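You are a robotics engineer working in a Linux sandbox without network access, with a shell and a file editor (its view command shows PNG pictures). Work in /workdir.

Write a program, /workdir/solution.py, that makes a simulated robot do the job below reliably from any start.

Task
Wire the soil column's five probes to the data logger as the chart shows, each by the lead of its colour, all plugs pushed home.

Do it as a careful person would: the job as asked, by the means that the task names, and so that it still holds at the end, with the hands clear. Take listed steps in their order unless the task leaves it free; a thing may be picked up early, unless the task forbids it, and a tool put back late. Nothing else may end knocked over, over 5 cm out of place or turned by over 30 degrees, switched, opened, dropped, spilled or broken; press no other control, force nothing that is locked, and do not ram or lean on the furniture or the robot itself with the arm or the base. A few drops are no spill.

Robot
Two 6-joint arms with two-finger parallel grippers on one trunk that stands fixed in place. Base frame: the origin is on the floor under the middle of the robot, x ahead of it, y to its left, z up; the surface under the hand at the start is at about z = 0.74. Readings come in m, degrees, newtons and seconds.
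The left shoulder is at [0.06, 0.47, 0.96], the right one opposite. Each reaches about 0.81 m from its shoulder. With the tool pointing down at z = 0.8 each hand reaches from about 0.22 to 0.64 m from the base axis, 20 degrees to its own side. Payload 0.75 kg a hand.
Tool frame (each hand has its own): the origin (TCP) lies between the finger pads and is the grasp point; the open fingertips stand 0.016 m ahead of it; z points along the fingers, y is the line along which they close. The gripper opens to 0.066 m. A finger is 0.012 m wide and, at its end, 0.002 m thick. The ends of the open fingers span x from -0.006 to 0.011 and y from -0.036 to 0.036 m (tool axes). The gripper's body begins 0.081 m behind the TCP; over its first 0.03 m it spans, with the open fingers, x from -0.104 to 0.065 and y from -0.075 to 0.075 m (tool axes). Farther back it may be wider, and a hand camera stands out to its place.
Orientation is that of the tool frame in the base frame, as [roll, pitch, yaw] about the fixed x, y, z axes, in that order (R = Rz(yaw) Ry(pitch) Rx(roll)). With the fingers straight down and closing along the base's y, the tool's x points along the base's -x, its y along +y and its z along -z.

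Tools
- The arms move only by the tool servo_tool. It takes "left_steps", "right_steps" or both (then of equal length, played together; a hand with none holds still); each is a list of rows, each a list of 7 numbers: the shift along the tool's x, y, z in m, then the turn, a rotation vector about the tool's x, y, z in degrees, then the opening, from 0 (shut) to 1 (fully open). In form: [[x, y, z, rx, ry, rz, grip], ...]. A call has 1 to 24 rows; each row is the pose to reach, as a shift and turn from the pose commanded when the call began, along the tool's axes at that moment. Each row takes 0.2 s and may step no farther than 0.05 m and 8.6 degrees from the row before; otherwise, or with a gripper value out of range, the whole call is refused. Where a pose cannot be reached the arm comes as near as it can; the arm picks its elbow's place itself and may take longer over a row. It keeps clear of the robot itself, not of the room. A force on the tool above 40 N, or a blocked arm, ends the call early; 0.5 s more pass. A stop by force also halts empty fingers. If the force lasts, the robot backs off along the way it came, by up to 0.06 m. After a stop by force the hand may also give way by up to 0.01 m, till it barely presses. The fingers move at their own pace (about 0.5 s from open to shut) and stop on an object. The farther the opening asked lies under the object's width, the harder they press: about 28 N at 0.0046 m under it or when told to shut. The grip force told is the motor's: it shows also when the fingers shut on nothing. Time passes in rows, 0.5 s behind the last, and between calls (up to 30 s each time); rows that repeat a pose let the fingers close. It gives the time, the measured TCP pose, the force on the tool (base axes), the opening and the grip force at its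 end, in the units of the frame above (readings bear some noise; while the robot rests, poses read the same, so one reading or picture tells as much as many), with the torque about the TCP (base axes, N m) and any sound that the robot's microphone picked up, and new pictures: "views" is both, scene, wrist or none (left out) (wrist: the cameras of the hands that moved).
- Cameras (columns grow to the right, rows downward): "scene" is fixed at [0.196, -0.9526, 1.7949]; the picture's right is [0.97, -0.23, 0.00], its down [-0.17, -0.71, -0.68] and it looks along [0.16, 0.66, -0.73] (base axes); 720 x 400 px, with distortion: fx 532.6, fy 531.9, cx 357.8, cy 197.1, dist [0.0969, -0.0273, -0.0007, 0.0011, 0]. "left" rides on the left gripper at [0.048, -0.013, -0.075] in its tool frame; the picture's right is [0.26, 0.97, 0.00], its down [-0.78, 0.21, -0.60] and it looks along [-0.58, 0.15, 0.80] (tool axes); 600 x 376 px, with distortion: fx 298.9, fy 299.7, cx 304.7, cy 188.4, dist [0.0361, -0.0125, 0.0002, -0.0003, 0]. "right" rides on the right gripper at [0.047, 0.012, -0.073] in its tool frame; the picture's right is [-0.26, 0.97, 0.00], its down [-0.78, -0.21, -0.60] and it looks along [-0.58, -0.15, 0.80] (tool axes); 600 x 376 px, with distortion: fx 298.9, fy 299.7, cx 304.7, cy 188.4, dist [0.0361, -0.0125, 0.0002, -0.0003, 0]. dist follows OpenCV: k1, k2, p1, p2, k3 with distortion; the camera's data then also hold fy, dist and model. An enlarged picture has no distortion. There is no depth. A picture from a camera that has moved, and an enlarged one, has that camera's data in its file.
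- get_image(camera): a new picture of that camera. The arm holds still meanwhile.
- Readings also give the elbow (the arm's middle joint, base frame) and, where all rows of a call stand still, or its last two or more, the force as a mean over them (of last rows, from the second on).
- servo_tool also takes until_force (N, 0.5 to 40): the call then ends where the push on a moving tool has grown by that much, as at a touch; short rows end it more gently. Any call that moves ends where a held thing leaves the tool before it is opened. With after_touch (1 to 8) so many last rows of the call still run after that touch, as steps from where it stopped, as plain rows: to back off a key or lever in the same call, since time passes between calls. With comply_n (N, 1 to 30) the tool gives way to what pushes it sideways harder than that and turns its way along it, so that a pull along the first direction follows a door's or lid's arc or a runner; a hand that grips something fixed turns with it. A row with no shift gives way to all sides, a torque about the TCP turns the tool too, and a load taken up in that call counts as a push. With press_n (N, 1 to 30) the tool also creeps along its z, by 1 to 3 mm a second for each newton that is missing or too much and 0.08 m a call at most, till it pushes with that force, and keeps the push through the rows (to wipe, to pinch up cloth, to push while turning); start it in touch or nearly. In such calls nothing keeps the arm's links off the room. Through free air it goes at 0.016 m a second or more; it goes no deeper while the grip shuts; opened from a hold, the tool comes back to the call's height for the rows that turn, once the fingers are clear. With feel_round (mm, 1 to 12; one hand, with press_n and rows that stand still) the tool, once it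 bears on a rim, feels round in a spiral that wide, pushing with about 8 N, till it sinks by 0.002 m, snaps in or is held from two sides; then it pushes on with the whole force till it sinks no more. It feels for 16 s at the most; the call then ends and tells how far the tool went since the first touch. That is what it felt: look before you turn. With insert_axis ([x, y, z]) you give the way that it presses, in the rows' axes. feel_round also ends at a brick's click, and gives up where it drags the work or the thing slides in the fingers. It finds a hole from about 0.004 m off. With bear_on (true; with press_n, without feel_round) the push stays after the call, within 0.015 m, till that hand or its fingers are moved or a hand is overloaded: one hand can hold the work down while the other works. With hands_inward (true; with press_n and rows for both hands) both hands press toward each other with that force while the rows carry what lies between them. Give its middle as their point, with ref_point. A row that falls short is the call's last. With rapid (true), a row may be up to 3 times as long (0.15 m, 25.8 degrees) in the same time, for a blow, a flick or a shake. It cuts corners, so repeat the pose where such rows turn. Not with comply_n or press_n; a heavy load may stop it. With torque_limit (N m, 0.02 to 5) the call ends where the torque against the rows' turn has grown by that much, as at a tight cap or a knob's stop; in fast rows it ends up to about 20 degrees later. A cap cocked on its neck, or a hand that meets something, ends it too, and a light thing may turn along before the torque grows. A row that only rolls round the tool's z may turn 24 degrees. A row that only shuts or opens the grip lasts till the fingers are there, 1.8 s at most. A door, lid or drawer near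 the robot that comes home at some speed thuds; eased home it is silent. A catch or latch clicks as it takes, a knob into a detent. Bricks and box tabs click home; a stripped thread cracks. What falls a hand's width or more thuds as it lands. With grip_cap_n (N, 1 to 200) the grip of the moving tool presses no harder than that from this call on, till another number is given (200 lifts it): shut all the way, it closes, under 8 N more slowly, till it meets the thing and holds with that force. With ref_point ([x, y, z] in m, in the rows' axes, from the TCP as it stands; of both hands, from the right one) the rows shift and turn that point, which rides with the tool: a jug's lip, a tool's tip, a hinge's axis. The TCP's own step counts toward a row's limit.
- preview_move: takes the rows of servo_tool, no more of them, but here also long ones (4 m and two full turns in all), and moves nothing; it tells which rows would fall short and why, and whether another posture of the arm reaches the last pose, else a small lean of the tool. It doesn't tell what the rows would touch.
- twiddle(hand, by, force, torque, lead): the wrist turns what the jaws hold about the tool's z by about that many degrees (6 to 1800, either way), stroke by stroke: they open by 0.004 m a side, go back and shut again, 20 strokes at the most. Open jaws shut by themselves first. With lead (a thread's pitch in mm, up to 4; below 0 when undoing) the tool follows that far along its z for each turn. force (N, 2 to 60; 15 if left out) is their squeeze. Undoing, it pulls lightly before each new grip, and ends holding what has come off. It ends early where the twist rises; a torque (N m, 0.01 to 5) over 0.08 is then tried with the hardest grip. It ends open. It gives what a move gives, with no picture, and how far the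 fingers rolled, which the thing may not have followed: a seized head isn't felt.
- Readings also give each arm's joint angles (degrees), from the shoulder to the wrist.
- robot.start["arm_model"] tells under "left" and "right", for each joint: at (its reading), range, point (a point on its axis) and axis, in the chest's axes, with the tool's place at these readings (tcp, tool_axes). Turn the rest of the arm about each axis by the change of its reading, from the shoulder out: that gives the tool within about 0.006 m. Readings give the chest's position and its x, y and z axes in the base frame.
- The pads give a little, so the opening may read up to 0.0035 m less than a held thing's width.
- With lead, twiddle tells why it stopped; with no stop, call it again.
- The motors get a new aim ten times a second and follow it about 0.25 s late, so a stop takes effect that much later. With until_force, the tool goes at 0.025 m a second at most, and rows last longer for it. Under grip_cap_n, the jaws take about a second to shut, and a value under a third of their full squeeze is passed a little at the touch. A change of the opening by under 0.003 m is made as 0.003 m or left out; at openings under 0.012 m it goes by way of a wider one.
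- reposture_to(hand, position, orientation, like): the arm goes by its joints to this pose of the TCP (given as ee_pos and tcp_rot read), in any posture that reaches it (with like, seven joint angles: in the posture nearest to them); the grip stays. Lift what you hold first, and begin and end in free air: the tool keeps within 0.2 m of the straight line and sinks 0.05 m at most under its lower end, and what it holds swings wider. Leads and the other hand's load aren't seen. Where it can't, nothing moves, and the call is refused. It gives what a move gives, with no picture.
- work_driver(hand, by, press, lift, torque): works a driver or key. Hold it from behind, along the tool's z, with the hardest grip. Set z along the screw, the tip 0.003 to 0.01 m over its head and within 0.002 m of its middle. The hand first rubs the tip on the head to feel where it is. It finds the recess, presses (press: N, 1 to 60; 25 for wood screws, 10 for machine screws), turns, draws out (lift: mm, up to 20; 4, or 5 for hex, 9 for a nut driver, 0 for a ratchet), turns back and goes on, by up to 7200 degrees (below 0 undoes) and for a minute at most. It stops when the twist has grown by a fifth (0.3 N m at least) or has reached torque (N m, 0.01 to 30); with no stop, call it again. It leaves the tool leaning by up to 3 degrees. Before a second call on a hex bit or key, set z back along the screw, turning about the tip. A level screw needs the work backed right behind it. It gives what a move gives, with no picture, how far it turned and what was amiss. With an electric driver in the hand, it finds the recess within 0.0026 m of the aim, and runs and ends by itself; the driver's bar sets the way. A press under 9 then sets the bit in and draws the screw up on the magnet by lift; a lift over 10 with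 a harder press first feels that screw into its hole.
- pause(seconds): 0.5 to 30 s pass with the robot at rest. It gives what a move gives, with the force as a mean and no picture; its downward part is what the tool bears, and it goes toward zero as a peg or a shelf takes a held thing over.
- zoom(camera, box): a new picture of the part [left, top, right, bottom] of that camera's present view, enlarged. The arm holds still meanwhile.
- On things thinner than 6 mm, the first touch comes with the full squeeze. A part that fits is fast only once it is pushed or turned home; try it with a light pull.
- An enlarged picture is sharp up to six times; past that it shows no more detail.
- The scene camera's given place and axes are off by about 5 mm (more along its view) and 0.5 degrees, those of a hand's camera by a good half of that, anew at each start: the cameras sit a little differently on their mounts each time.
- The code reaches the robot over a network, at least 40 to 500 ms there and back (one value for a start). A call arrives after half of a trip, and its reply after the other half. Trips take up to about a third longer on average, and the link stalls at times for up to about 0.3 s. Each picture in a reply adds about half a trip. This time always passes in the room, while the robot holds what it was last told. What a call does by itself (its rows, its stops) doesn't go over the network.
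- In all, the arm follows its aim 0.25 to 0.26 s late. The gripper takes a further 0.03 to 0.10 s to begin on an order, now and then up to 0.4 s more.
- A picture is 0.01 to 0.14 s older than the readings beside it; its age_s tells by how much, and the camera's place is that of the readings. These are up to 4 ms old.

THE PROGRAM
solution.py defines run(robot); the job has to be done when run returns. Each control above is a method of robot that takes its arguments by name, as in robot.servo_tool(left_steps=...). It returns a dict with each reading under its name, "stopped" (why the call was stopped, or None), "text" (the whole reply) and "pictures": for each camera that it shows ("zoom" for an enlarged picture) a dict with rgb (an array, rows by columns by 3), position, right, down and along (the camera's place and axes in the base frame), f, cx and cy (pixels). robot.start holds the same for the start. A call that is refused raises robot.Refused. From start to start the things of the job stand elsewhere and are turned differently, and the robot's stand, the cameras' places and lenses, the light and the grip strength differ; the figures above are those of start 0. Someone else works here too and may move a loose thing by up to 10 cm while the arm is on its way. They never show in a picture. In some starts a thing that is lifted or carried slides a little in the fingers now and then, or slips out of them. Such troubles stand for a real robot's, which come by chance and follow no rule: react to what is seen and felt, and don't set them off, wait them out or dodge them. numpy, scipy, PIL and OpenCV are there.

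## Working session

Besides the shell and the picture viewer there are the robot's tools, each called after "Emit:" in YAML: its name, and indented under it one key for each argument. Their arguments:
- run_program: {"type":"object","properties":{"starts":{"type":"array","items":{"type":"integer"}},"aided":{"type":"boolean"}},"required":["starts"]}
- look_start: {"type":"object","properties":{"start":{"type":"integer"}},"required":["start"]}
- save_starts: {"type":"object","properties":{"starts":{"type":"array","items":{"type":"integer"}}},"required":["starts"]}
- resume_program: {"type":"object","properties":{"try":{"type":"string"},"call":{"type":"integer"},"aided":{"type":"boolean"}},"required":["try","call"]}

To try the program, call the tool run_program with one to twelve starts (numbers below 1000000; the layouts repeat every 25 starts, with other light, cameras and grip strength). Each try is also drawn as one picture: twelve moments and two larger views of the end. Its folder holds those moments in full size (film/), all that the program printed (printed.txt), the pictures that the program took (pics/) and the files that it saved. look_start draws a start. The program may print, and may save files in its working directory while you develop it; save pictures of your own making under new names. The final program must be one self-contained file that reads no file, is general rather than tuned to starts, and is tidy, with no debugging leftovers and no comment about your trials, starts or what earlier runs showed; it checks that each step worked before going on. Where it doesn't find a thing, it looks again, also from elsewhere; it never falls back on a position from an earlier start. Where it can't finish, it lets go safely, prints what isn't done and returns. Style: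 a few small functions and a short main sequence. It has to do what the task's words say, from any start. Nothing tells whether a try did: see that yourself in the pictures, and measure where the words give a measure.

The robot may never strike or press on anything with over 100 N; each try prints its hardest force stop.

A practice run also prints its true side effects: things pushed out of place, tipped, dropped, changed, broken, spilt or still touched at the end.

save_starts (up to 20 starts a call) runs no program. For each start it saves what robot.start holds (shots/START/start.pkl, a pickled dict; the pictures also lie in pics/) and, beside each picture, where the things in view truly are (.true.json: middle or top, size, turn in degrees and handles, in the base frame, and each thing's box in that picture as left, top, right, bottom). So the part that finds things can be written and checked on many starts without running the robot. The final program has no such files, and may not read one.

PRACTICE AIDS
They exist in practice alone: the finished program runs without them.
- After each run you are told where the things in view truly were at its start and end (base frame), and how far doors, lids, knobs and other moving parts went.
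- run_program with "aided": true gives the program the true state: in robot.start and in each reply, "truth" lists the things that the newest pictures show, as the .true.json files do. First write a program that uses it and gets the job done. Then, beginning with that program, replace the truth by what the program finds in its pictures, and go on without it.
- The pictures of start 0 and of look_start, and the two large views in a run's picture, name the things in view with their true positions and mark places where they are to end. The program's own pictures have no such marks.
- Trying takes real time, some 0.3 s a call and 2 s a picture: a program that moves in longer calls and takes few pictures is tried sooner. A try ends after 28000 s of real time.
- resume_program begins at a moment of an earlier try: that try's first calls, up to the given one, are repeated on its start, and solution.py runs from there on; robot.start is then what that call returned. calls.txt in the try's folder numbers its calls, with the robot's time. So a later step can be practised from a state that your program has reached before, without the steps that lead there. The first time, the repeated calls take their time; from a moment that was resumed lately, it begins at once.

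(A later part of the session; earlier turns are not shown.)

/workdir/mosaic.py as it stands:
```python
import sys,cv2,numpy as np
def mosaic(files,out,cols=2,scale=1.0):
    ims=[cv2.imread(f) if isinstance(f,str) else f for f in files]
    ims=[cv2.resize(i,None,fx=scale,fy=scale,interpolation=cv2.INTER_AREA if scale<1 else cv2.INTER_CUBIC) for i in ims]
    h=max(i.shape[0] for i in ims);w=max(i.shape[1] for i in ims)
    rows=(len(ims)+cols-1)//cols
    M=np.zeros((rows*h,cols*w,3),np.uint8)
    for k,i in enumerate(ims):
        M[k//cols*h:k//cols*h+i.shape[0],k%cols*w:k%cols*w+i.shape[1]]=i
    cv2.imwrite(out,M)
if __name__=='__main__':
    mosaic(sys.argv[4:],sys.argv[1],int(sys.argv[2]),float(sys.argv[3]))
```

Emit:
run_program:
  starts: [0,8,21]
  aided: true

```text
start 0: the program ran to its end; ended at 80 s after 38 calls; force stops 0; side effects: none; picture: runs/005_start0/film.png
truly, at the start (base frame, m): red lead middle [0.492, -0.068, 0.743]; red plug middle [0.525, 0.294, 0.747], turned 180.0 degrees; red plug middle [0.458, -0.431, 0.747], turned -4.0 degrees; yellow lead middle [0.505, 0.019, 0.744]; yellow plug middle [0.519, 0.382, 0.747], turned -4.0 degrees; yellow plug middle [0.494, -0.345, 0.747], turned 178.0 degrees; green lead middle [0.262, -0.02, 0.743]; green plug middle [0.272, 0.345, 0.747], turned 178.0 degrees; green plug middle [0.253, -0.385, 0.747], turned 173.0 degrees; blue lead middle [0.374, 0.036, 0.743]; blue plug middle [0.368, 0.401, 0.747], turned 164.0 degrees; blue plug middle [0.38, -0.329, 0.747], turned -180.0 degrees; white lead middle [0.304, 0.015, 0.743]; white plug middle [0.312, 0.38, 0.747], turned 4.0 degrees; white plug middle [0.295, -0.35, 0.747], turned 178.0 degrees
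truly, at the end (base frame, m): red lead middle [0.492, -0.068, 0.743]; red plug middle [0.525, 0.294, 0.747], turned 180.0 degrees; red plug middle [0.458, -0.431, 0.747], turned -4.0 degrees; yellow lead middle [0.505, 0.019, 0.744]; yellow plug middle [0.519, 0.382, 0.747], turned -4.0 degrees; yellow plug middle [0.494, -0.345, 0.747], turned 178.0 degrees; green lead middle [0.262, -0.02, 0.743]; green plug middle [0.272, 0.345, 0.747], turned 178.0 degrees; green plug middle [0.253, -0.385, 0.747], turned 173.0 degrees; blue lead middle [0.374, 0.036, 0.743]; blue plug middle [0.368, 0.401, 0.747], turned 164.0 degrees; blue plug middle [0.38, -0.329, 0.747], turned -180.0 degrees; white lead middle [0.304, 0.015, 0.743]; white plug middle [0.312, 0.38, 0.747], turned 4.0 degrees; white plug middle [0.295, -0.35, 0.747], turned 178.0 degrees
8 0.4  0.87] err mm [-4.4  1.2  7.1] deg [-0.3 -1.1  0. ] F [-6.6, 0.5, 0.1] None t 31.1
left go [0.4  0.4  0.87] err mm [ 2.7 -0.7 -9.8] deg [0.1 1.3 0.2] F [5.6, -2.8, -2.5] None t 32.9
left go [0.32 0.4  0.85] err mm [ 0.  -0.2  0.7] deg [ 0.5 -0.1 -0.1] F [5.5, -1.8, -2.6] None t 34.6
left go [0.45 0.4  0.85] err mm [-5.4 -1.3  8.3] deg [-0.6 -0.9  0.6] F [-4.6, 1.1, 2.1] None t 36.7
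left go [0.35 0.4  1.  ] err mm [  4.7   1.4 -10.4] deg [ 0.6  1.2 -0.3] F [1.4, -0.8, -4.0] None t 39.8
right go [ 0.42 -0.18  0.95] err mm [1.5 0.2 7.8] deg [ 1.1 -0.  -0.9] F [1.3, 2.2, 2.8] None t 42.4
right go [ 0.42 -0.28  0.92] err mm [  0.7   1.7 -10.3] deg [-1.4  0.5  0.5] F [5.7, 5.6, -3.1] None t 44.1
right go [ 0.42 -0.08  0.92] err mm [-1.3 -4.8  7.1] deg [ 0.4 -0.3  0.5] F [-3.5, -7.7, 0.3] None t 46.5
right go [ 0.44 -0.18  0.88] err mm [ -2.    3.1 -10.2] deg [-1.2  0.8  0.1] F [5.6, 5.5, -3.7] None t 48.2
right go [ 0.44 -0.18  0.88] err mm [ 0.2 -2.8 11.4] deg [ 1.9 -0.7 -0.3] F [-4.4, -6.4, 0.5] None t 50.4
right go [ 0.48 -0.18  0.84] err mm [-1.6  0.7 -1. ] deg [-1.2 -0.   0.1] F [-6.7, -5.4, 1.6] None t 51.9
right go [ 0.48 -0.18  0.86] err mm [1.8 0.8 0.7] deg [ 0.7 -0.5  0.4] F [-8.2, -6.1, 0.4] None t 53.6
right go [ 0.47 -0.13  0.86] err mm [  0.7  -2.6 -18.8] deg [-1.3  2.1 -0.2] F [9.1, 6.2, -2.1] None t 55.3
right go [ 0.45 -0.23  0.9 ] err mm [-1.5  3.   3.4] deg [ 0.9 -0.7 -0.1] F [6.3, 4.9, -1.8] None t 57.5
right go [ 0.45 -0.28  0.9 ] err mm [-0.1 -0.5  1.6] deg [-0.1  0.1  0.2] F [5.9, 3.7, -3.7] None t 60.3
right go [ 0.4  -0.33  0.95] err mm [-4.1 -1.4  1.1] deg [ 0.1 -0.3  0.2] F [-2.5, 0.3, -3.1] None t 62.5
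right go [ 0.4  -0.33  0.95] err mm [0.6 0.5 7.8] deg [ 0.6 -0.7 -0.1] F [-6.4, -3.2, -1.2] None t 64.8
right go [ 0.4  -0.33  0.93] err mm [4.5 0.5 4.8] deg [ 0.2 -0.9 -0.1] F [0.7, 0.9, 3.6] None t 67.1
right go [ 0.3  -0.33  0.87] err mm [-2.8 -0.5 -5.4] deg [-0.9  1.4 -0.3] F [7.1, 3.7, -2.0] None t 69.0
right go [ 0.48 -0.33  0.87] err mm [-3.4 -0.1  4.5] deg [ 0.7 -0.8  0.4] F [-8.5, -2.7, -0.6] None t 71.3
right go [ 0.4  -0.33  0.87] err mm [ 3.   2.1 -8.9] deg [-0.1  1.1 -0.3] F [6.9, 5.2, -3.0] None t 73.0
right go [ 0.32 -0.33  0.85] err mm [ 1.8 -3.9  2.5] deg [-0.7 -0.2  0.2] F [5.4, 4.3, -2.1] None t 74.5
right go [ 0.45 -0.33  0.85] err mm [-6.9  1.9  7. ] deg [ 0.5 -0.5 -0.7] F [-6.0, -3.9, 2.1] None t 76.7
right go [ 0.35 -0.33  1.  ] err mm [  2.1  -0.7 -10.1] deg [-0.4  1.3  0.4] F [-0.1, 0.6, -5.0] None t 80.0

start 8: the program ran to its end; ended at 68 s after 38 calls; force stops 0; side effects: none; picture: runs/005_start8/film.png
truly, at the start (base frame, m): red lead middle [0.341, -0.076, 0.743]; red plug middle [0.33, 0.286, 0.747], turned -178.0 degrees; red plug middle [0.372, -0.438, 0.747], turned 2.0 degrees; yellow lead middle [0.521, -0.027, 0.743]; yellow plug middle [0.549, 0.337, 0.747], turned -3.0 degrees; yellow plug middle [0.493, -0.39, 0.747], turned 151.0 degrees; green lead middle [0.427, -0.011, 0.743]; green plug middle [0.433, 0.354, 0.747], turned 179.0 degrees; green plug middle [0.423, -0.376, 0.747], turned 173.0 degrees; blue lead middle [0.565, 0.049, 0.743]; blue plug middle [0.568, 0.414, 0.747], turned 127.0 degrees; blue plug middle [0.561, -0.316, 0.747], turned 179.0 degrees; white lead middle [0.361, 0.064, 0.743]; white plug middle [0.362, 0.421, 0.747], turned -6.0 degrees; white plug middle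 [0.33, -0.296, 0.747], turned -175.0 degrees
truly, at the end (base frame, m): red lead middle [0.341, -0.076, 0.743]; red plug middle [0.33, 0.286, 0.747], turned -178.0 degrees; red plug middle [0.372, -0.438, 0.747], turned 2.0 degrees; yellow lead middle [0.521, -0.027, 0.743]; yellow plug middle [0.549, 0.337, 0.747], turned -3.0 degrees; yellow plug middle [0.493, -0.39, 0.747], turned 151.0 degrees; green lead middle [0.427, -0.011, 0.743]; green plug middle [0.433, 0.354, 0.747], turned 179.0 degrees; green plug middle [0.423, -0.376, 0.747], turned 173.0 degrees; blue lead middle [0.565, 0.049, 0.743]; blue plug middle [0.568, 0.414, 0.747], turned 127.0 degrees; blue plug middle [0.561, -0.316, 0.747], turned 179.0 degrees; white lead middle [0.361, 0.064, 0.743]; white plug middle [0.362, 0.421, 0.747], turned -6.0 degrees; white plug middle [0.33, -0.296, 0.747], turned -175.0 degrees
4  0.87] err mm [-3.7 -1.   2.1] deg [-0.  -0.4 -0.1] F [-7.3, 1.3, -0.8] None t 26.7
left go [0.4  0.4  0.87] err mm [ 3.7  1.6 -8.5] deg [-0.3  0.9  0.2] F [6.6, -3.0, -3.6] None t 28.1
left go [0.32 0.4  0.85] err mm [1.4 1.2 3.9] deg [ 0.9  0.  -0.4] F [7.0, -2.8, -1.7] None t 29.3
left go [0.45 0.4  0.85] err mm [-7.1 -3.8  6.6] deg [-0.5 -0.7  0.4] F [-7.0, 2.5, 1.5] None t 31.1
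left go [0.35 0.4  1.  ] err mm [  3.2   3.3 -11.7] deg [ 0.   0.9 -0.3] F [-1.6, 0.5, -4.8] None t 33.9
right go [ 0.42 -0.18  0.95] err mm [1.  0.  9.5] deg [ 1.1 -0.  -0.6] F [1.1, 1.0, 2.4] None t 36.1
right go [ 0.42 -0.28  0.92] err mm [  1.    1.6 -13.3] deg [-1.1  0.6  0.4] F [4.1, 5.3, -3.1] None t 37.5
right go [ 0.42 -0.08  0.92] err mm [-0.7 -6.4  9.1] deg [ 0.4 -0.8  0.3] F [-4.0, -6.7, 0.3] None t 39.5
right go [ 0.44 -0.18  0.88] err mm [ -2.1   4.2 -11.3] deg [-1.1  1.  -0.3] F [5.8, 6.2, -3.6] None t 41.0
right go [ 0.44 -0.18  0.88] err mm [-1.5 -2.2 11.7] deg [ 1.8 -0.6 -0.4] F [-4.3, -6.1, 0.8] None t 42.9
right go [ 0.48 -0.18  0.84] err mm [-2.  -0.5  1.3] deg [-1.2 -0.4  0.4] F [-5.4, -5.5, 0.9] None t 44.1
right go [ 0.48 -0.18  0.86] err mm [ 2.4  0.8 -0.5] deg [ 0.4 -0.3  0.2] F [-8.7, -5.8, -0.1] None t 45.5
right go [ 0.47 -0.13  0.86] err mm [  0.6  -1.6 -18.1] deg [-1.2  2.2 -0.3] F [7.9, 5.1, -2.1] None t 46.9
right go [ 0.45 -0.23  0.9 ] err mm [0.  3.7 2.1] deg [ 0.9 -0.5  0.4] F [6.3, 4.7, -2.3] None t 48.7
right go [ 0.45 -0.28  0.9 ] err mm [ 0.  -0.8  2.3] deg [-0.2 -0.1  0.1] F [6.5, 3.5, -1.2] None t 50.9
right go [ 0.4  -0.33  0.95] err mm [-4.2 -2.2 -0.4] deg [ 0.3 -0.3  0. ] F [-1.8, -0.2, -3.7] None t 52.7
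right go [ 0.4  -0.33  0.95] err mm [0.2 0.1 8.3] deg [ 0.6 -0.8  0. ] F [-7.3, -3.0, -1.5] None t 54.8
right go [ 0.4  -0.33  0.93] err mm [3.8 1.4 4.2] deg [ 0.2 -0.7 -0. ] F [1.1, 0.3, 2.5] None t 56.8
right go [ 0.3  -0.33  0.87] err mm [-0.1 -1.4 -6.8] deg [-0.8  1.2 -0.2] F [6.4, 2.8, -1.7] None t 58.4
right go [ 0.48 -0.33  0.87] err mm [-4.6  0.9  7.1] deg [ 0.6 -0.5 -0.1] F [-8.1, -2.5, 0.5] None t 60.4
right go [ 0.4  -0.33  0.87] err mm [  3.7  -0.4 -12.2] deg [-0.3  0.9 -0. ] F [6.2, 4.4, -2.5] None t 61.8
right go [ 0.32 -0.33  0.85] err mm [ 0.4 -1.1  3.8] deg [-0.6  0.1  0.2] F [5.4, 3.7, -1.9] None t 63.0
right go [ 0.45 -0.33  0.85] err mm [-5.7  0.1  8.8] deg [ 1.  -1.  -0.8] F [-6.3, -3.1, 1.9] None t 64.8
right go [ 0.35 -0.33  1.  ] err mm [  4.   -0.2 -11.3] deg [-1.1  1.3  0.4] F [0.2, 0.1, -5.2] None t 67.6

start 21: the program ran to its end; ended at 75 s after 38 calls; force stops 0; side effects: none; picture: runs/005_start21/film.png
truly, at the start (base frame, m): red lead middle [0.449, 0.033, 0.743]; red plug middle [0.43, 0.397, 0.747], turned 11.0 degrees; red plug middle [0.467, -0.332, 0.747], turned 4.0 degrees; yellow lead middle [0.474, 0.116, 0.743]; yellow plug middle [0.477, 0.481, 0.747], turned 1.0 degrees; yellow plug middle [0.472, -0.249, 0.747], turned 163.0 degrees; green lead middle [0.29, 0.053, 0.743]; green plug middle [0.253, 0.416, 0.747], turned -174.0 degrees; green plug middle [0.329, -0.31, 0.747], turned -180.0 degrees; blue lead middle [0.4, 0.168, 0.743]; blue plug middle [0.372, 0.532, 0.747], turned 168.0 degrees; blue plug middle [0.428, -0.196, 0.747], turned -176.0 degrees; white lead middle [0.34, 0.144, 0.743]; white plug middle [0.288, 0.505, 0.747], turned 13.0 degrees; white plug middle [0.39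, -0.218, 0.747], turned -173.0 degrees
truly, at the end (base frame, m): red lead middle [0.449, 0.033, 0.743]; red plug middle [0.43, 0.397, 0.747], turned 11.0 degrees; red plug middle [0.467, -0.332, 0.747], turned 4.0 degrees; yellow lead middle [0.474, 0.116, 0.743]; yellow plug middle [0.477, 0.481, 0.747], turned 1.0 degrees; yellow plug middle [0.472, -0.249, 0.747], turned 163.0 degrees; green lead middle [0.29, 0.053, 0.743]; green plug middle [0.253, 0.416, 0.747], turned -174.0 degrees; green plug middle [0.329, -0.31, 0.747], turned -180.0 degrees; blue lead middle [0.4, 0.168, 0.743]; blue plug middle [0.372, 0.532, 0.747], turned 168.0 degrees; blue plug middle [0.428, -0.196, 0.747], turned -176.0 degrees; white lead middle [0.34, 0.144, 0.743]; white plug middle [0.288, 0.505, 0.747], turned 13.0 degrees; white plug middle [0.39, -0.218, 0.747], turned -173.0 degrees
rr mm [-3.4 -0.9  4.9] deg [-0.1 -0.5  0.1] F [-7.2, 1.4, 0.7] None t 29.2
left go [0.4  0.4  0.87] err mm [  4.8  -0.2 -10. ] deg [-0.2  1.   0.2] F [7.4, -3.3, -3.2] None t 30.8
left go [0.32 0.4  0.85] err mm [-0.3  1.8  3.9] deg [ 0.9 -0.1 -0.3] F [6.3, -2.4, -2.5] None t 32.2
left go [0.45 0.4  0.85] err mm [-4.4 -0.9  6.4] deg [-0.3 -0.5  0.6] F [-4.9, 1.5, 1.3] None t 34.2
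left go [0.35 0.4  1.  ] err mm [ -0.9   1.8 -10.1] deg [ 0.   0.8 -0.2] F [-0.6, -0.3, -4.9] None t 37.2
right go [ 0.42 -0.18  0.95] err mm [ 0.3  1.5 -6.7] deg [-0.2  0.7 -0.2] F [4.1, 6.6, -2.7] None t 39.6
right go [ 0.42 -0.28  0.92] err mm [0.7 2.  4.4] deg [ 0.6 -0.3  0.1] F [5.0, 5.3, -2.4] None t 41.2
right go [ 0.42 -0.08  0.92] err mm [ 0.3 -6.8  7. ] deg [ 0.2 -0.9  0.2] F [-3.3, -6.6, 0.3] None t 43.4
right go [ 0.44 -0.18  0.88] err mm [ -1.4   3.8 -12.7] deg [-1.4  1.  -0.1] F [5.2, 6.7, -3.4] None t 45.0
right go [ 0.44 -0.18  0.88] err mm [-1.9 -2.2 12.8] deg [ 2.3 -0.7 -0.4] F [-3.7, -6.5, 0.0] None t 47.0
right go [ 0.48 -0.18  0.84] err mm [-1.3 -0.1  0.1] deg [-1.4 -0.1  0.4] F [-5.0, -5.2, 1.4] None t 48.4
right go [ 0.48 -0.18  0.86] err mm [ 0.9  1.9 -0.1] deg [0.8 0.1 0.1] F [-9.3, -6.2, -0.6] None t 50.1
right go [ 0.47 -0.13  0.86] err mm [  1.   -2.9 -19.9] deg [-1.7  1.7 -0.1] F [9.0, 6.0, -2.4] None t 51.8
right go [ 0.45 -0.23  0.9 ] err mm [-0.2  2.1  3.7] deg [ 1.1 -0.6  0. ] F [7.0, 5.9, -2.1] None t 53.8
right go [ 0.45 -0.28  0.9 ] err mm [-0.9  0.9  2.2] deg [-0.3  0.1 -0.1] F [7.4, 4.4, -1.7] None t 56.2
right go [ 0.4  -0.33  0.95] err mm [-2.6 -1.5  0.5] deg [ 0.6 -0.7  0.6] F [-2.6, -0.8, -2.7] None t 58.2
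right go [ 0.4  -0.33  0.95] err mm [-0.2 -1.1  7. ] deg [ 0.6 -0.7  0.1] F [-6.8, -3.1, -2.4] None t 60.4
right go [ 0.4  -0.33  0.93] err mm [4.1 0.2 5.7] deg [ 0.2 -0.3 -0.5] F [-0.2, -0.1, 2.8] None t 62.6
right go [ 0.3  -0.33  0.87] err mm [-1.7 -1.1 -8.5] deg [-1.   1.4 -0.3] F [6.0, 2.6, -1.9] None t 64.4
right go [ 0.48 -0.33  0.87] err mm [-4.6  2.9 10. ] deg [ 0.6 -1.   0.2] F [-8.2, -1.9, 0.1] None t 66.6
right go [ 0.4  -0.33  0.87] err mm [  5.4  -1.6 -10.5] deg [ 0.2  1.1 -0.1] F [6.4, 3.4, -2.7] None t 68.2
right go [ 0.32 -0.33  0.85] err mm [-0.5 -2.5  0.1] deg [-1.3  0.1  0.5] F [5.9, 4.4, -1.0] None t 69.6
right go [ 0.45 -0.33  0.85] err mm [-5.7  0.8  8.3] deg [ 1.  -0.8 -0.8] F [-6.2, -3.4, 2.2] None t 71.7
right go [ 0.35 -0.33  1.  ] err mm [  3.9   0.1 -10.1] deg [-0.9  1.   0.4] F [-0.4, 1.4, -5.3] None t 74.7
```

```bash
cd /workdir; ls runs; python3 mosaic.py v/a.png 4 0.7 $(ls runs/005_start0/pics/*_left.png | tail -n +2)
```

```text
002_start1
004_start0
005_start0
005_start21
005_start8
```

View /workdir/v/a.png

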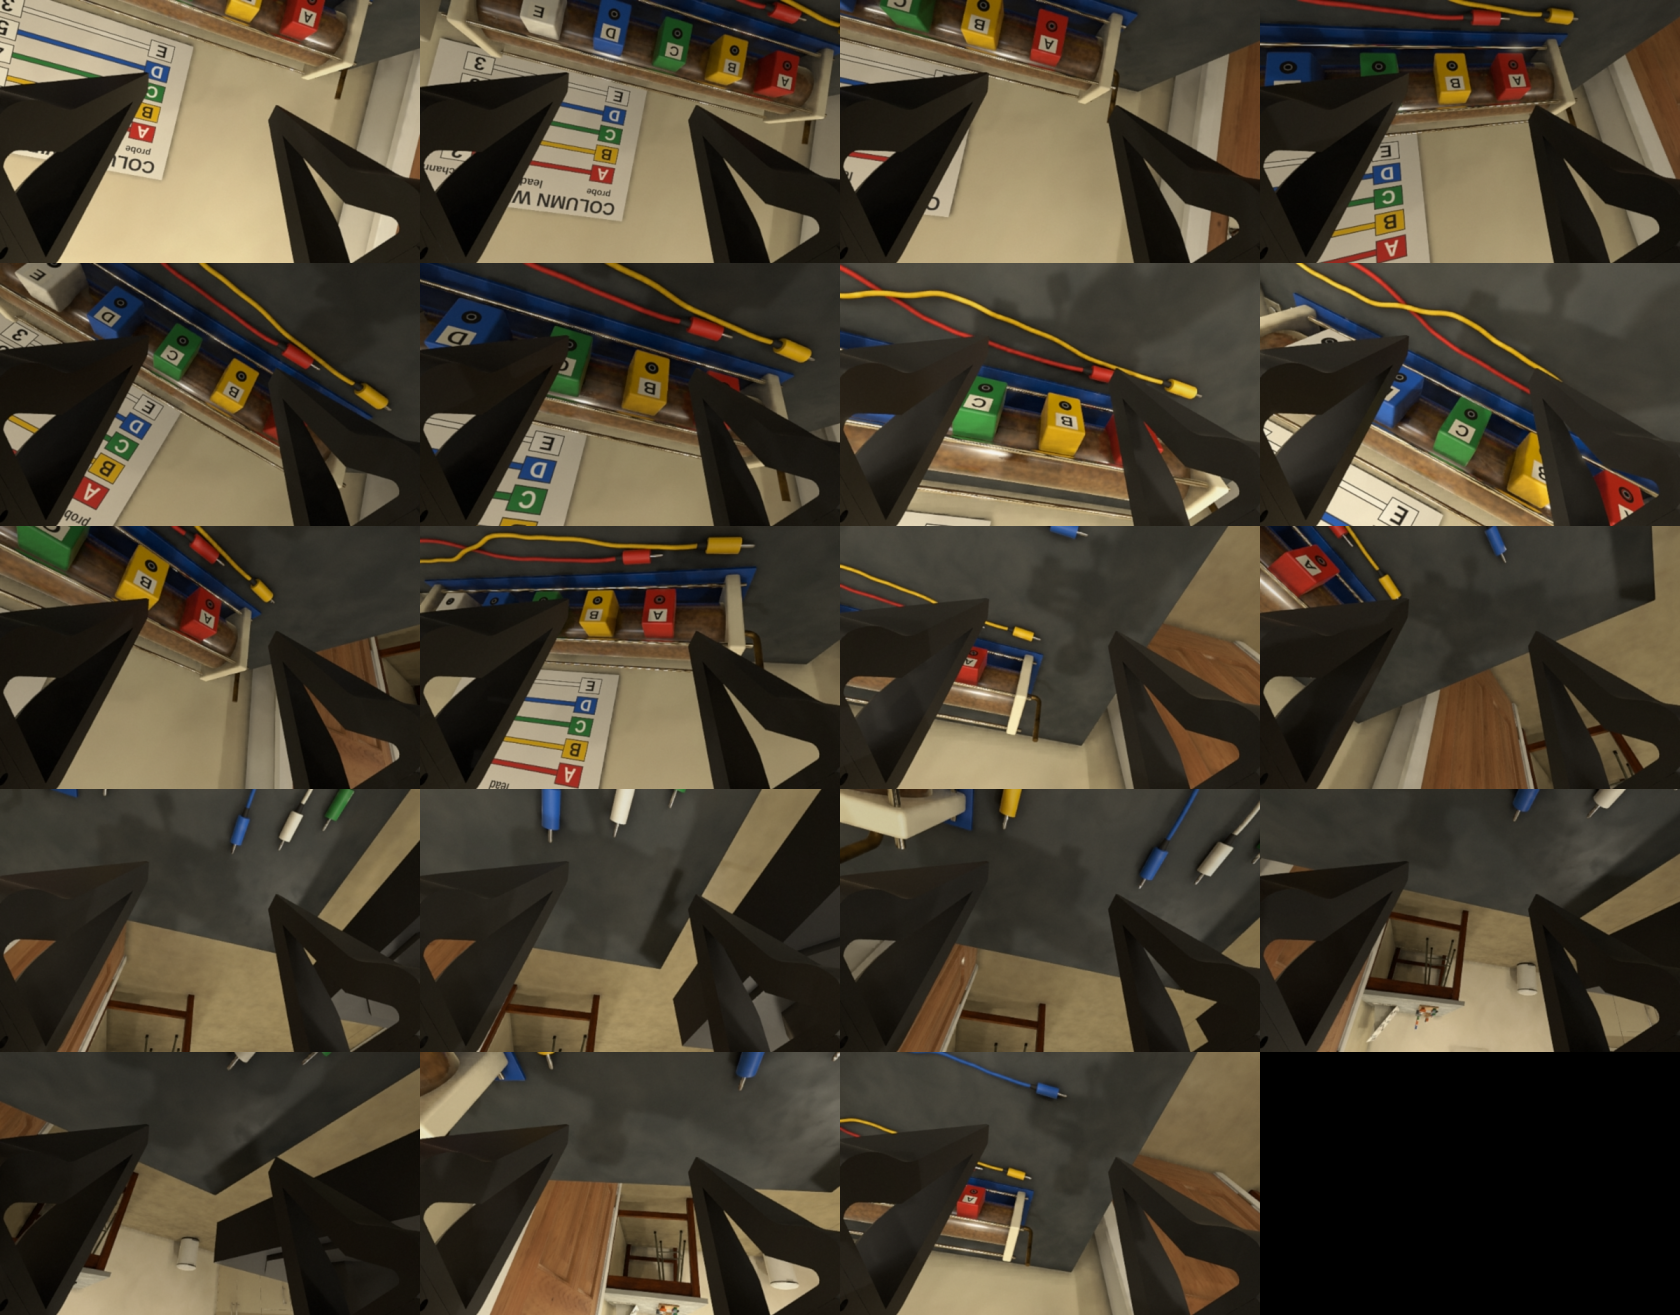

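```bash
cd /workdir; cat > vis0.py <<'E'
import pickle, json, numpy as np, cv2
from scipy.spatial.transform import Rotation as Rot
from scipy.optimize import least_squares
from scipy.ndimage import map_coordinates
np.set_printoptions(precision=4, suppress=True, linewidth=200)
def KD(p):
    return np.array([[p['f'],0,p['cx']],[0,p.get('fy',p['f']),p['cy']],[0,0,1.]]), np.array(p.get('dist',np.zeros(5)),float)
def norm_pts(p,uv):
    K,D=KD(p)
    return cv2.undistortPoints(np.array(uv,float).reshape(-1,1,2),K,D).reshape(-1,2)
def campose(p):
    R=np.array([p['right'],p['down'],p['along']]).T
    u,_,v=np.linalg.svd(R)
    return np.array(p['position']),u@v
def proj(p,P,pose=None):
    c,R=pose or campose(p)
    q=(np.asarray(P)-c)@R
    x,y=q[...,0]/q[...,2],q[...,1]/q[...,2]
    K,D=KD(p); r2=x*x+y*y; k=1+D[0]*r2+D[1]*r2*r2
    return np.stack([K[0,0]*(x*k+2*D[2]*x*y+D[3]*(r2+2*x*x))+K[0,2],K[1,1]*(y*k+D[2]*(r2+2*y*y)+2*D[3]*x*y)+K[1,2]],-1)
def masks(rgb):
    hsv=cv2.cvtColor(cv2.GaussianBlur(rgb,(0,0),0.6),cv2.COLOR_RGB2HSV); h,s,v=[hsv[...,i].astype(int) for i in range(3)]
    return dict(red=((h<6)|(h>172))&(s>140)&(v>70),yellow=(h>16)&(h<32)&(s>165)&(v>90),green=(h>45)&(h<90)&(s>100)&(v>45),blue=(h>98)&(h<125)&(s>100)&(v>60),white=(s<75)&(v>150))
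def rings(rgb):
    v=cv2.GaussianBlur(rgb.max(2).astype(np.float32),(0,0),0.5)
    out=[]
    for th in (45,60,80,105):
        cs,_=cv2.findContours((v<th).astype(np.uint8),cv2.RETR_LIST,cv2.CHAIN_APPROX_NONE)
        for c in cs:
            if len(c)<16: continue
            (x,y),(a,b),an=cv2.fitEllipse(c)
            if min(a,b)<5 or max(a,b)>2.6*min(a,b) or max(a,b)>250: continue
            if abs(cv2.contourArea(c)/(np.pi*a*b/4)-1)>0.08: continue
            if any(np.hypot(x-o[0],y-o[1])<a/2 for o in out): continue
            t=np.linspace(0,2*np.pi,32,endpoint=False); rr=np.linspace(0,1.5,31)
            ca,sa=np.cos(np.radians(an)),np.sin(np.radians(an))
            for it in range(2):
                ca,sa=np.cos(np.radians(an)),np.sin(np.radians(an))
                e=0.5 if it==0 else 0
                dx=(a/2+e)*np.cos(t)*ca-(b/2+e)*np.sin(t)*sa; dy=(a/2+e)*np.cos(t)*sa+(b/2+e)*np.sin(t)*ca
                S=map_coordinates(v,[y+np.outer(dy,rr),x+np.outer(dx,rr)],order=1,mode='nearest')
                if it==1: break
                g=np.clip(np.diff(S,axis=1)[:,14:],0,None)**2+1e-6
                r=(g*(rr[14:-1]+0.025)).sum(1)/g.sum(1)
                (x,y),(a,b),an=cv2.fitEllipse(np.c_[x+dx*r,y+dy*r].astype(np.float32))
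            m=np.median(S,0); dark=m[13:17].min(); outer=np.percentile(S[:,26],15); ring=m[5:11].max()
            if outer<dark*1.6+10 or ring<dark+3 or ring>outer*0.9+20 or m[0]>ring-1: continue
            if np.percentile(S[:,15],90)>dark+0.4*(outer-dark): continue
            out.append((x,y,a,b,an))
    return out
E
cat > t1.py <<'E'
from vis0 import *
from mosaic import mosaic
import sys
L=pickle.load(open(sys.argv[1]+'/log.pkl','rb'))
ims=[]
for n,k,o in L[1:]:
    for c,p in o.get('pictures',{}).items():
        im=p['rgb'][...,::-1].copy()
        R=rings(p['rgb'])
        for x,y,a,b,an in R: cv2.ellipse(im,((x,y),(a+6,b+6),an),(255,0,255),2)
        if R: ims.append(im)
mosaic(ims,'v/a.png',5,0.6)
E
python3 t1.py runs/005_start8
```

```text
(no output)
```

View /workdir/v/a.png

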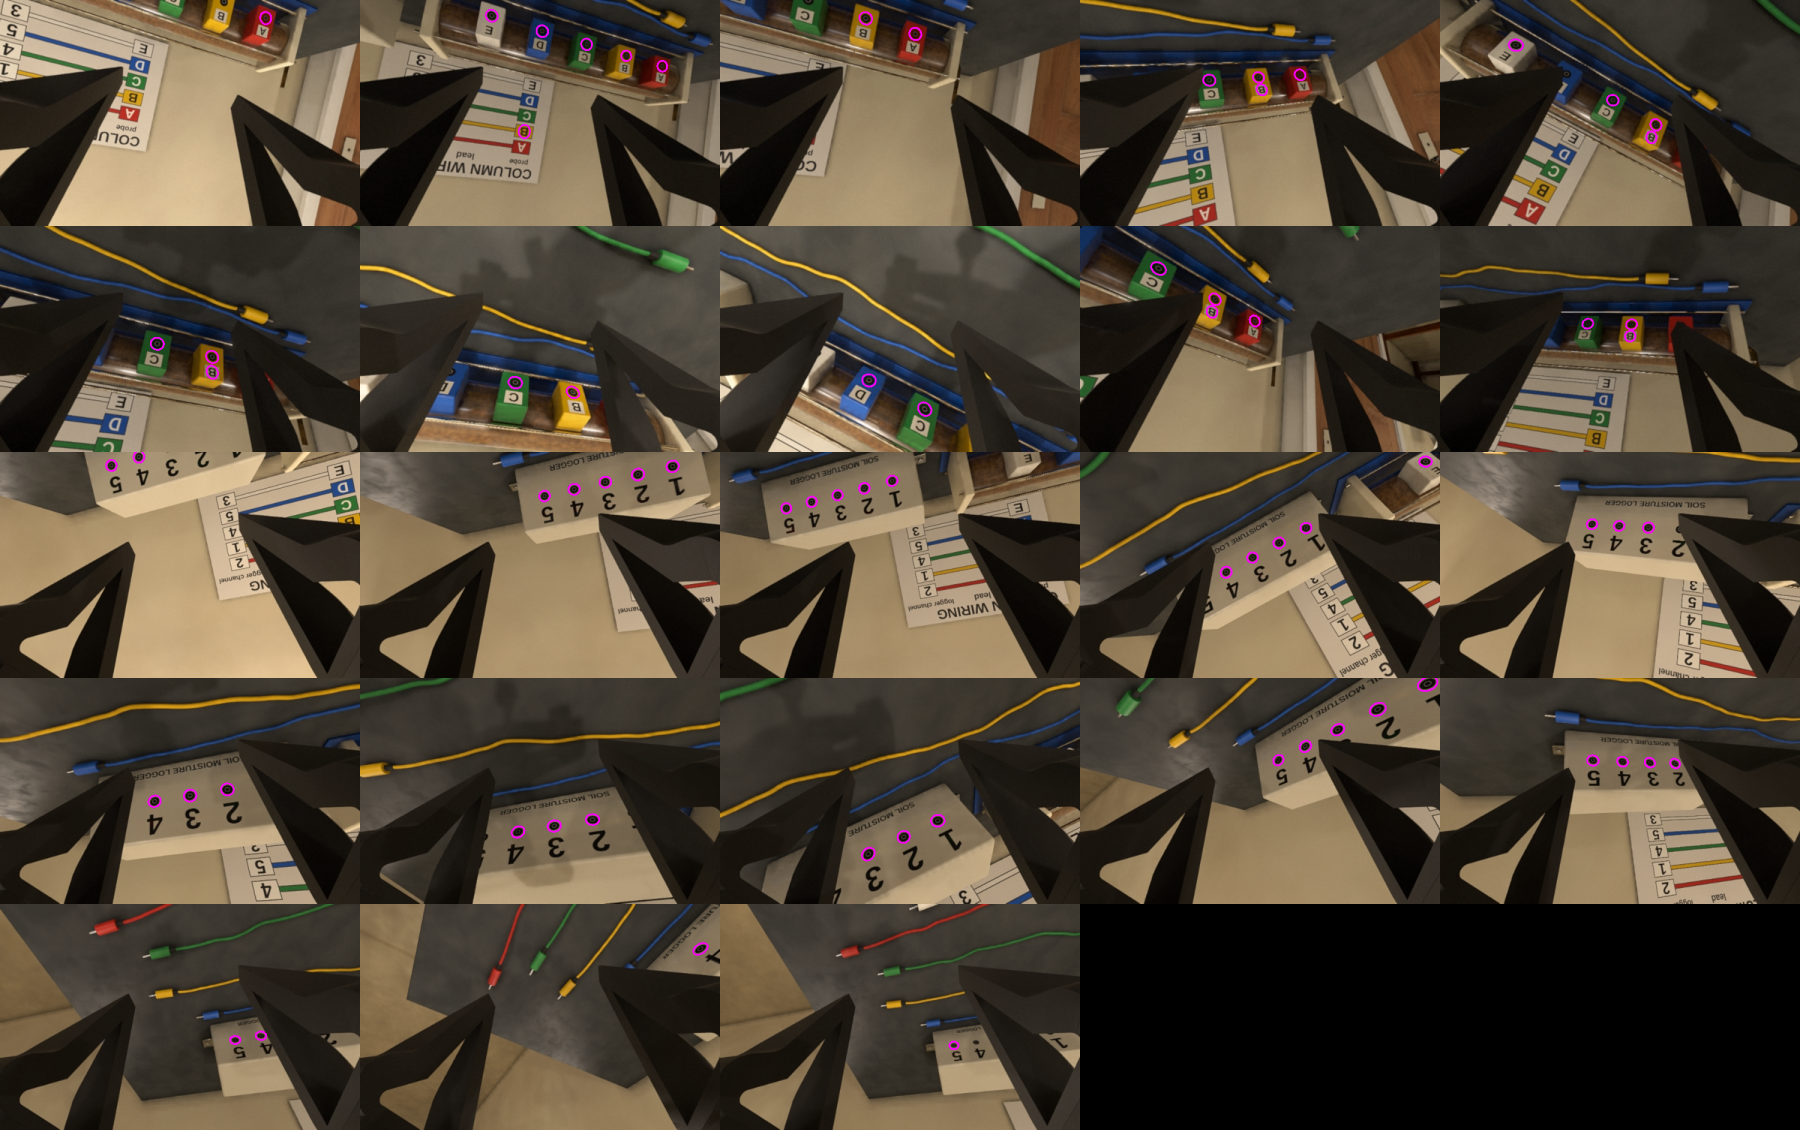

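```bash
cd /workdir; cat > t2.py <<'E'
from vis0 import *
import sys
def fk(m,q):
    R=np.eye(3);t=np.zeros(3);ax=[];pt=[]
    for a,p,q0,qq in zip(m['axis'],m['point'],m['at'],q):
        a=np.array(a);p=np.array(p)
        if not a.any(): continue
        a=a/np.linalg.norm(a)
        ax.append(R@a);pt.append(R@p+t)
        r=Rot.from_rotvec(a*np.radians(qq-q0)).as_matrix()
        t=R@(p-r@p)+t;R=R@r
    ch=np.array([0,0,0.96])
    return R@np.array(m['tcp'])+t+ch,R@np.array(m['tool_axes']).T,np.array(ax),np.array(pt)+ch
def load(run,h):
    L=pickle.load(open(run+'/log.pkl','rb'))
    m=L[0][2]['arm_model'][h]
    truth=[t for t in L[0][2]['truth'] ] if 'truth' in L[0][2] else None
    s=run.split('start')[1]
    th=[t for t in json.load(open(f'shots/{int(s)%25}/pics/000_scene.true.json'))['things'] if 'plug' in t['name']]
    F=[]
    for n,k,o in L:
        if h not in o.get('pictures',{}): continue
        p=o['pictures'][h]
        tp,tR,ax,pt=fk(m,o[h+'_joint angles'])
        pos=np.array(o[h+'_ee_pos']);R=Rot.from_euler('xyz',o[h+'_tcp_rot'],degrees=True).as_matrix()
        F.append(dict(p=p,ax=ax,pt=pt,pos=pos,R=R,fkerr=(tp-pos,Rot.from_matrix(tR@R.T).as_rotvec(degrees=True)),force=np.array(o[h+'_ft_force']),torque=np.array(o[h+'_torque']),q=np.array(o[h+'_joint angles'])))
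    return F,th
def plug_obs(F,th,pose):
    O=[]
    for i,f in enumerate(F):
        p=f['p'];M=masks(p['rgb']);ps=pose(f)
        for j,t in enumerate(th):
            P=np.array(t['centre']);d=(P-ps[0])@ps[1][:,2]
            if d<0.05 or np.linalg.norm(P-ps[0])>1.6*d: continue
            uv=proj(p,P,ps);dia=0.014*300/d
            k=int(dia*0.6)|1
            m=cv2.morphologyEx(M[t['name'].split()[0]].astype(np.uint8),cv2.MORPH_OPEN,cv2.getStructuringElement(cv2.MORPH_ELLIPSE,(k,k)))
            n,lab,st,ce=cv2.connectedComponentsWithStats(m)
            for a in range(1,n):
                x,y,w,hh,ar=st[a]
                if x<2 or y<2 or x+w>598 or y+hh>374 or not 1.2<ar/dia**2<3.2 or np.linalg.norm(ce[a]-uv)>45: continue
                O.append((i,j,ce[a]))
    return O
def gravtorque(f):
    # rough gravity moment about each joint
    pts=list(f['pt']);cm=[(pts[1]+pts[2])/2,(pts[2]+pts[4])/2,(pts[4]+f['pos'])/2];ms=[0.8,0.9,0.9];frm=[1,2,5]
    T=np.zeros(6)
    for c,mm,fr in zip(cm,ms,frm):
        for j in range(fr+1): T[j]+=np.cross(c-pts[j],[0,0,-9.8*mm])@f['ax'][j]
    return T
def jt(f):
    return np.array([np.cross(f['pos']-p,f['force'])@a+f['torque']@a for a,p in zip(f['ax'],f['pt'])])
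def mkpose(x):
    def pose(f):
        c,R=campose(f['p'])
        R=R@Rot.from_rotvec(x[6:9]).as_matrix();c=c+f['R']@x[9:12]
        G=gravtorque(f)
        dq=x[:6]+x[12:18]*G+x[18:24]*np.tanh(jt(f)/np.array([1,1,0.5,.1,.1,.05]))
        for j in range(5,-1,-1):
            r=Rot.from_rotvec(f['ax'][j]*dq[j]).as_matrix()
            c=f['pt'][j]+r@(c-f['pt'][j]);R=r@R
        r=Rot.from_rotvec(x[24:27]).as_matrix()
        return f['pt'][0]+r@(c-f['pt'][0])+x[27:30],r@R
    return pose
def socks(x): return x[30:33]+np.outer(np.arange(5)-2,[-np.sin(x[33]),np.cos(x[33]),0])*x[34]
def solve(run,h,sig,verbose=True):
    F,th=load(run,h)
    x=np.zeros(36);RG=[rings(f['p']['rgb']) for f in F];S=[]
    x[34]=0.055 if h=='left' else 0.036
    for it in range(4):
        O=plug_obs(F,th,mkpose(x))
        if it==1:
            # initial socket row from a picture with all five
            best=None
            for f,R in zip(F,RG):
                if len(R)>=5:
                    c,Rm=mkpose(x)(f);d=np.c_[norm_pts(f['p'],[r[:2] for r in R]),np.ones(len(R))]@Rm.T
                    P=c+d*((0.79-c[2])/d[:,2])[:,None];P=P[(d[:,2]<0)&(P[:,0]<0.7)]
                    if len(P)==5 and best is None and np.ptp(P[:,0])<0.06: best=P[np.argsort(P[:,1])]
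            x[30:33]=best.mean(0);v=best[-1]-best[0];x[33]=np.arctan2(-v[0],v[1]);x[34]=np.linalg.norm(v)/4
        if it>=1:
            S=[]
            for i,(f,R) in enumerate(zip(F,RG)):
                if not R: continue
                ps=mkpose(x)(f)
                for j,P in enumerate(socks(x)):
                    d=(P-ps[0])@ps[1][:,2]
                    if d<0.05: continue
                    e=np.linalg.norm(np.array(R)[:,:2]-proj(f['p'],P,ps),axis=1)
                    if e.min()<(0.014 if it==1 else 0.008)*300/d: S.append((i,j,np.array(R[e.argmin()][:2])))
        def res(x):
            ps=[mkpose(x)(f) for f in F];sk=socks(x)
            r=[proj(F[i]['p'],np.array(th[j]['centre'])+[0,x[35]*np.sign(th[j]['centre'][1]),0],ps[i])-uv for i,j,uv in O]
            r2=[(proj(F[i]['p'],sk[j],ps[i])-uv)*3 for i,j,uv in S]
            return np.r_[np.ravel(r),np.ravel(r2),x[:30]/sig,x[35]/0.003]
        s=least_squares(res,x,loss='soft_l1',f_scale=1.5,x_scale=np.r_[sig,[.01]*3,.05,.002,.002],max_nfev=15);x=s.x
    r=s.fun;e1=np.linalg.norm(r[:2*len(O)].reshape(-1,2),axis=1);e2=np.linalg.norm(r[2*len(O):2*len(O)+2*len(S)].reshape(-1,2),axis=1)/3
    print(run,h,'plugs',len(O),np.percentile(e1,[50,90]).round(2),'socks',len(S),np.percentile(e2,[50,90]).round(2))
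    if verbose: print('  dq',np.degrees(x[:6]).round(2),'cam',np.degrees(x[6:9]).round(2),(x[9:12]*1000).round(1),'sag',np.degrees(x[12:18]).round(2),'bl',np.degrees(x[18:24]).round(2),'base',np.degrees(x[24:27]).round(2),(x[27:30]*1000).round(1),'\n  row',x[30:36])
    return x,F
if __name__=='__main__':
  d=np.radians;z=1e-6
  F,th=load('runs/005_start0','left');print(np.abs([f['fkerr'][0] for f in F]).max(0),np.abs([f['fkerr'][1] for f in F]).max(0))
  for run in ('runs/005_start0','runs/005_start8','runs/005_start21'):
    for h in ('left','right'):
        solve(run,h,np.r_[[d(2)]*6,[d(.4)]*3,[.003]*3,[z]*6,[z]*6,[z]*6])
        solve(run,h,np.r_[[d(2)]*6,[d(.4)]*3,[.003]*3,[d(.5)]*6,[d(.3)]*6,[z]*6])
E
time python3 t2.py
```

```text
[0.0004 0.0004 0.0005] [0.101  0.1441 0.1462]
runs/005_start0 left plugs 26 [1.56 4.85] socks 12 [0.97 1.71]
  dq [-0.95  0.32 -0.22  0.66  0.47  0.35] cam [-0.42  0.03  0.03] [ 6.8 -0.8 -6.7] sag [ 0. -0. -0. -0. -0. -0.] bl [ 0.  0. -0. -0. -0.  0.] base [ 0. -0.  0.] [ 0. -0. -0.] 
  row [0.5413 0.2284 0.7936 0.0004 0.0473 0.0006]
runs/005_start0 left plugs 26 [1.43 4.11] socks 12 [0.44 0.83]
  dq [-0.62  1.77 -0.48  0.8   0.74  0.49] cam [-0.49 -0.13 -0.12] [ 7.1  0.4 -7.1] sag [ 0.   -0.14 -0.11 -0.04 -0.38  0.  ] bl [ 0.1   0.   -0.04 -0.06  0.01 -0.17] base [ 0. -0.  0.] [0. 0. 0.] 
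  row [ 0.5426  0.2255  0.7928  0.0084  0.0474 -0.0027]
runs/005_start0 right plugs 34 [1.16 2.2 ] socks 39 [0.57 0.95]
  dq [ 0.11  0.59 -0.38  1.   -0.37  1.32] cam [0.21 0.4  0.32] [ 4.6 -0.9 -9.5] sag [ 0.  0.  0.  0.  0. -0.] bl [ 0. -0.  0. -0.  0.  0.] base [0. 0. 0.] [-0. -0. -0.] 
  row [ 0.5405 -0.2378  0.7928  0.0129  0.0451 -0.0035]
runs/005_start0 right plugs 34 [0.95 2.05] socks 39 [0.41 0.97]
  dq [-0.13  0.07 -0.65  0.95 -0.45  1.03] cam [-0.03  0.56  0.44] [ 5.6 -1.2 -8.5] sag [0.   0.03 0.19 0.46 0.12 0.  ] bl [ 0.02 -0.02  0.02 -0.04  0.01  0.07] base [ 0.  0. -0.] [-0. -0.  0.] 
  row [ 0.5396 -0.2401  0.7934  0.0123  0.0448 -0.0013]
runs/005_start8 left plugs 31 [2.34 4.63] socks 25 [1.22 3.92]
  dq [-1.44  0.83 -1.41  0.95  3.73  0.45] cam [0.03 0.8  0.62] [ 4.1 -3.8  0.8] sag [ 0. -0. -0. -0.  0.  0.] bl [ 0. -0. -0. -0. -0. -0.] base [-0.  0.  0.] [ 0. -0. -0.] 
  row [ 0.5921  0.2318  0.7945 -0.004   0.0713  0.0037]
runs/005_start8 left plugs 31 [1.27 3.78] socks 25 [0.66 1.41]
  dq [-0.76  3.9  -0.91  1.43  4.28  0.98] cam [-0.09  0.41  0.22] [ 4.7 -0.1 -0.4] sag [ 0.   -0.3  -0.52 -0.69 -0.72  0.01] bl [ 0.09 -0.07  0.05 -0.12 -0.11 -0.07] base [-0. -0.  0.] [ 0.  0. -0.] 
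  row [ 0.5946  0.2262  0.7934  0.0149  0.0715 -0.003 ]
runs/005_start8 right plugs 37 [1.4  3.61] socks 41 [0.36 0.68]
  dq [ 0.19  0.19 -0.01 -0.28 -0.28 -1.22] cam [ 0.13 -0.02 -0.06] [ 2.7  0.1 -7.3] sag [ 0. -0.  0.  0.  0.  0.] bl [-0. -0. -0. -0. -0. -0.] base [0. 0. 0.] [-0. -0. -0.] 
  row [ 0.5906 -0.1902  0.7942  0.0041  0.0451 -0.0007]
runs/005_start8 right plugs 37 [1.47 3.03] socks 41 [0.21 0.37]
  dq [ 0.18  0.49 -0.57 -0.25 -0.25 -1.32] cam [-0.07  0.12  0.08] [ 3.3 -0.6 -6.2] sag [ 0.   -0.04  0.14  0.33  0.1   0.  ] bl [-0.   -0.01 -0.01 -0.02  0.02 -0.03] base [0. 0. 0.] [-0. -0. -0.] 
  row [ 0.5908 -0.1903  0.7937  0.0006  0.045  -0.0012]
runs/005_start21 left plugs 32 [1.56 5.59] socks 12 [1.2  2.26]
  dq [-0.57  0.09  0.5   2.98 -2.57 -0.75] cam [-0.47 -0.43 -0.33] [-1.2  6.7  0.1] sag [ 0.  0.  0.  0. -0. -0.] bl [ 0. -0.  0.  0.  0.  0.] base [-0.  0.  0.] [-0.  0.  0.] 
  row [ 0.542   0.3656  0.7902  0.0081  0.052  -0.0041]
runs/005_start21 left plugs 30 [1.36 3.27] socks 12 [0.52 1.18]
  dq [-1.07 -1.2   0.71  2.43 -2.71 -1.26] cam [-0.16 -0.48 -0.33] [-3.1  5.5 -0.7] sag [ 0.    0.2   0.1   1.6  -0.12 -0.  ] bl [ 0.03  0.03 -0.03 -0.06  0.05  0.1 ] base [-0.  0.  0.] [-0. -0. -0.] 
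  row [ 0.5404  0.3698  0.7902 -0.0022  0.0522  0.0019]
runs/005_start21 right plugs 20 [1.27 3.26] socks 16 [0.59 0.87]
  dq [-0.83  0.77 -0.35  0.29  0.82 -3.99] cam [ 0.07 -0.21 -0.24] [-3.3 -2.5 -2.8] sag [ 0. -0. -0. -0.  0. -0.] bl [ 0. -0. -0. -0.  0.  0.] base [ 0.  0. -0.] [ 0.  0. -0.] 
  row [ 0.5415 -0.0962  0.7914  0.0029  0.0446  0.0037]
runs/005_start21 right plugs 20 [1.15 2.2 ] socks 16 [0.25 0.55]
  dq [-0.28  1.94 -1.17  0.41  1.05 -3.62] cam [-0.35 -0.04 -0.09] [-2.5 -3.  -1.7] sag [-0.   -0.14  0.09  0.13 -0.03  0.  ] bl [ 0.06 -0.05  0.   -0.04  0.04  0.1 ] base [ 0.  0. -0.] [ 0. -0. -0.] 
  row [ 0.5418 -0.0901  0.7927 -0.0036  0.0449 -0.0008]
real	2m1.878s
user	2m1.919s
sys	0m1.238s
```

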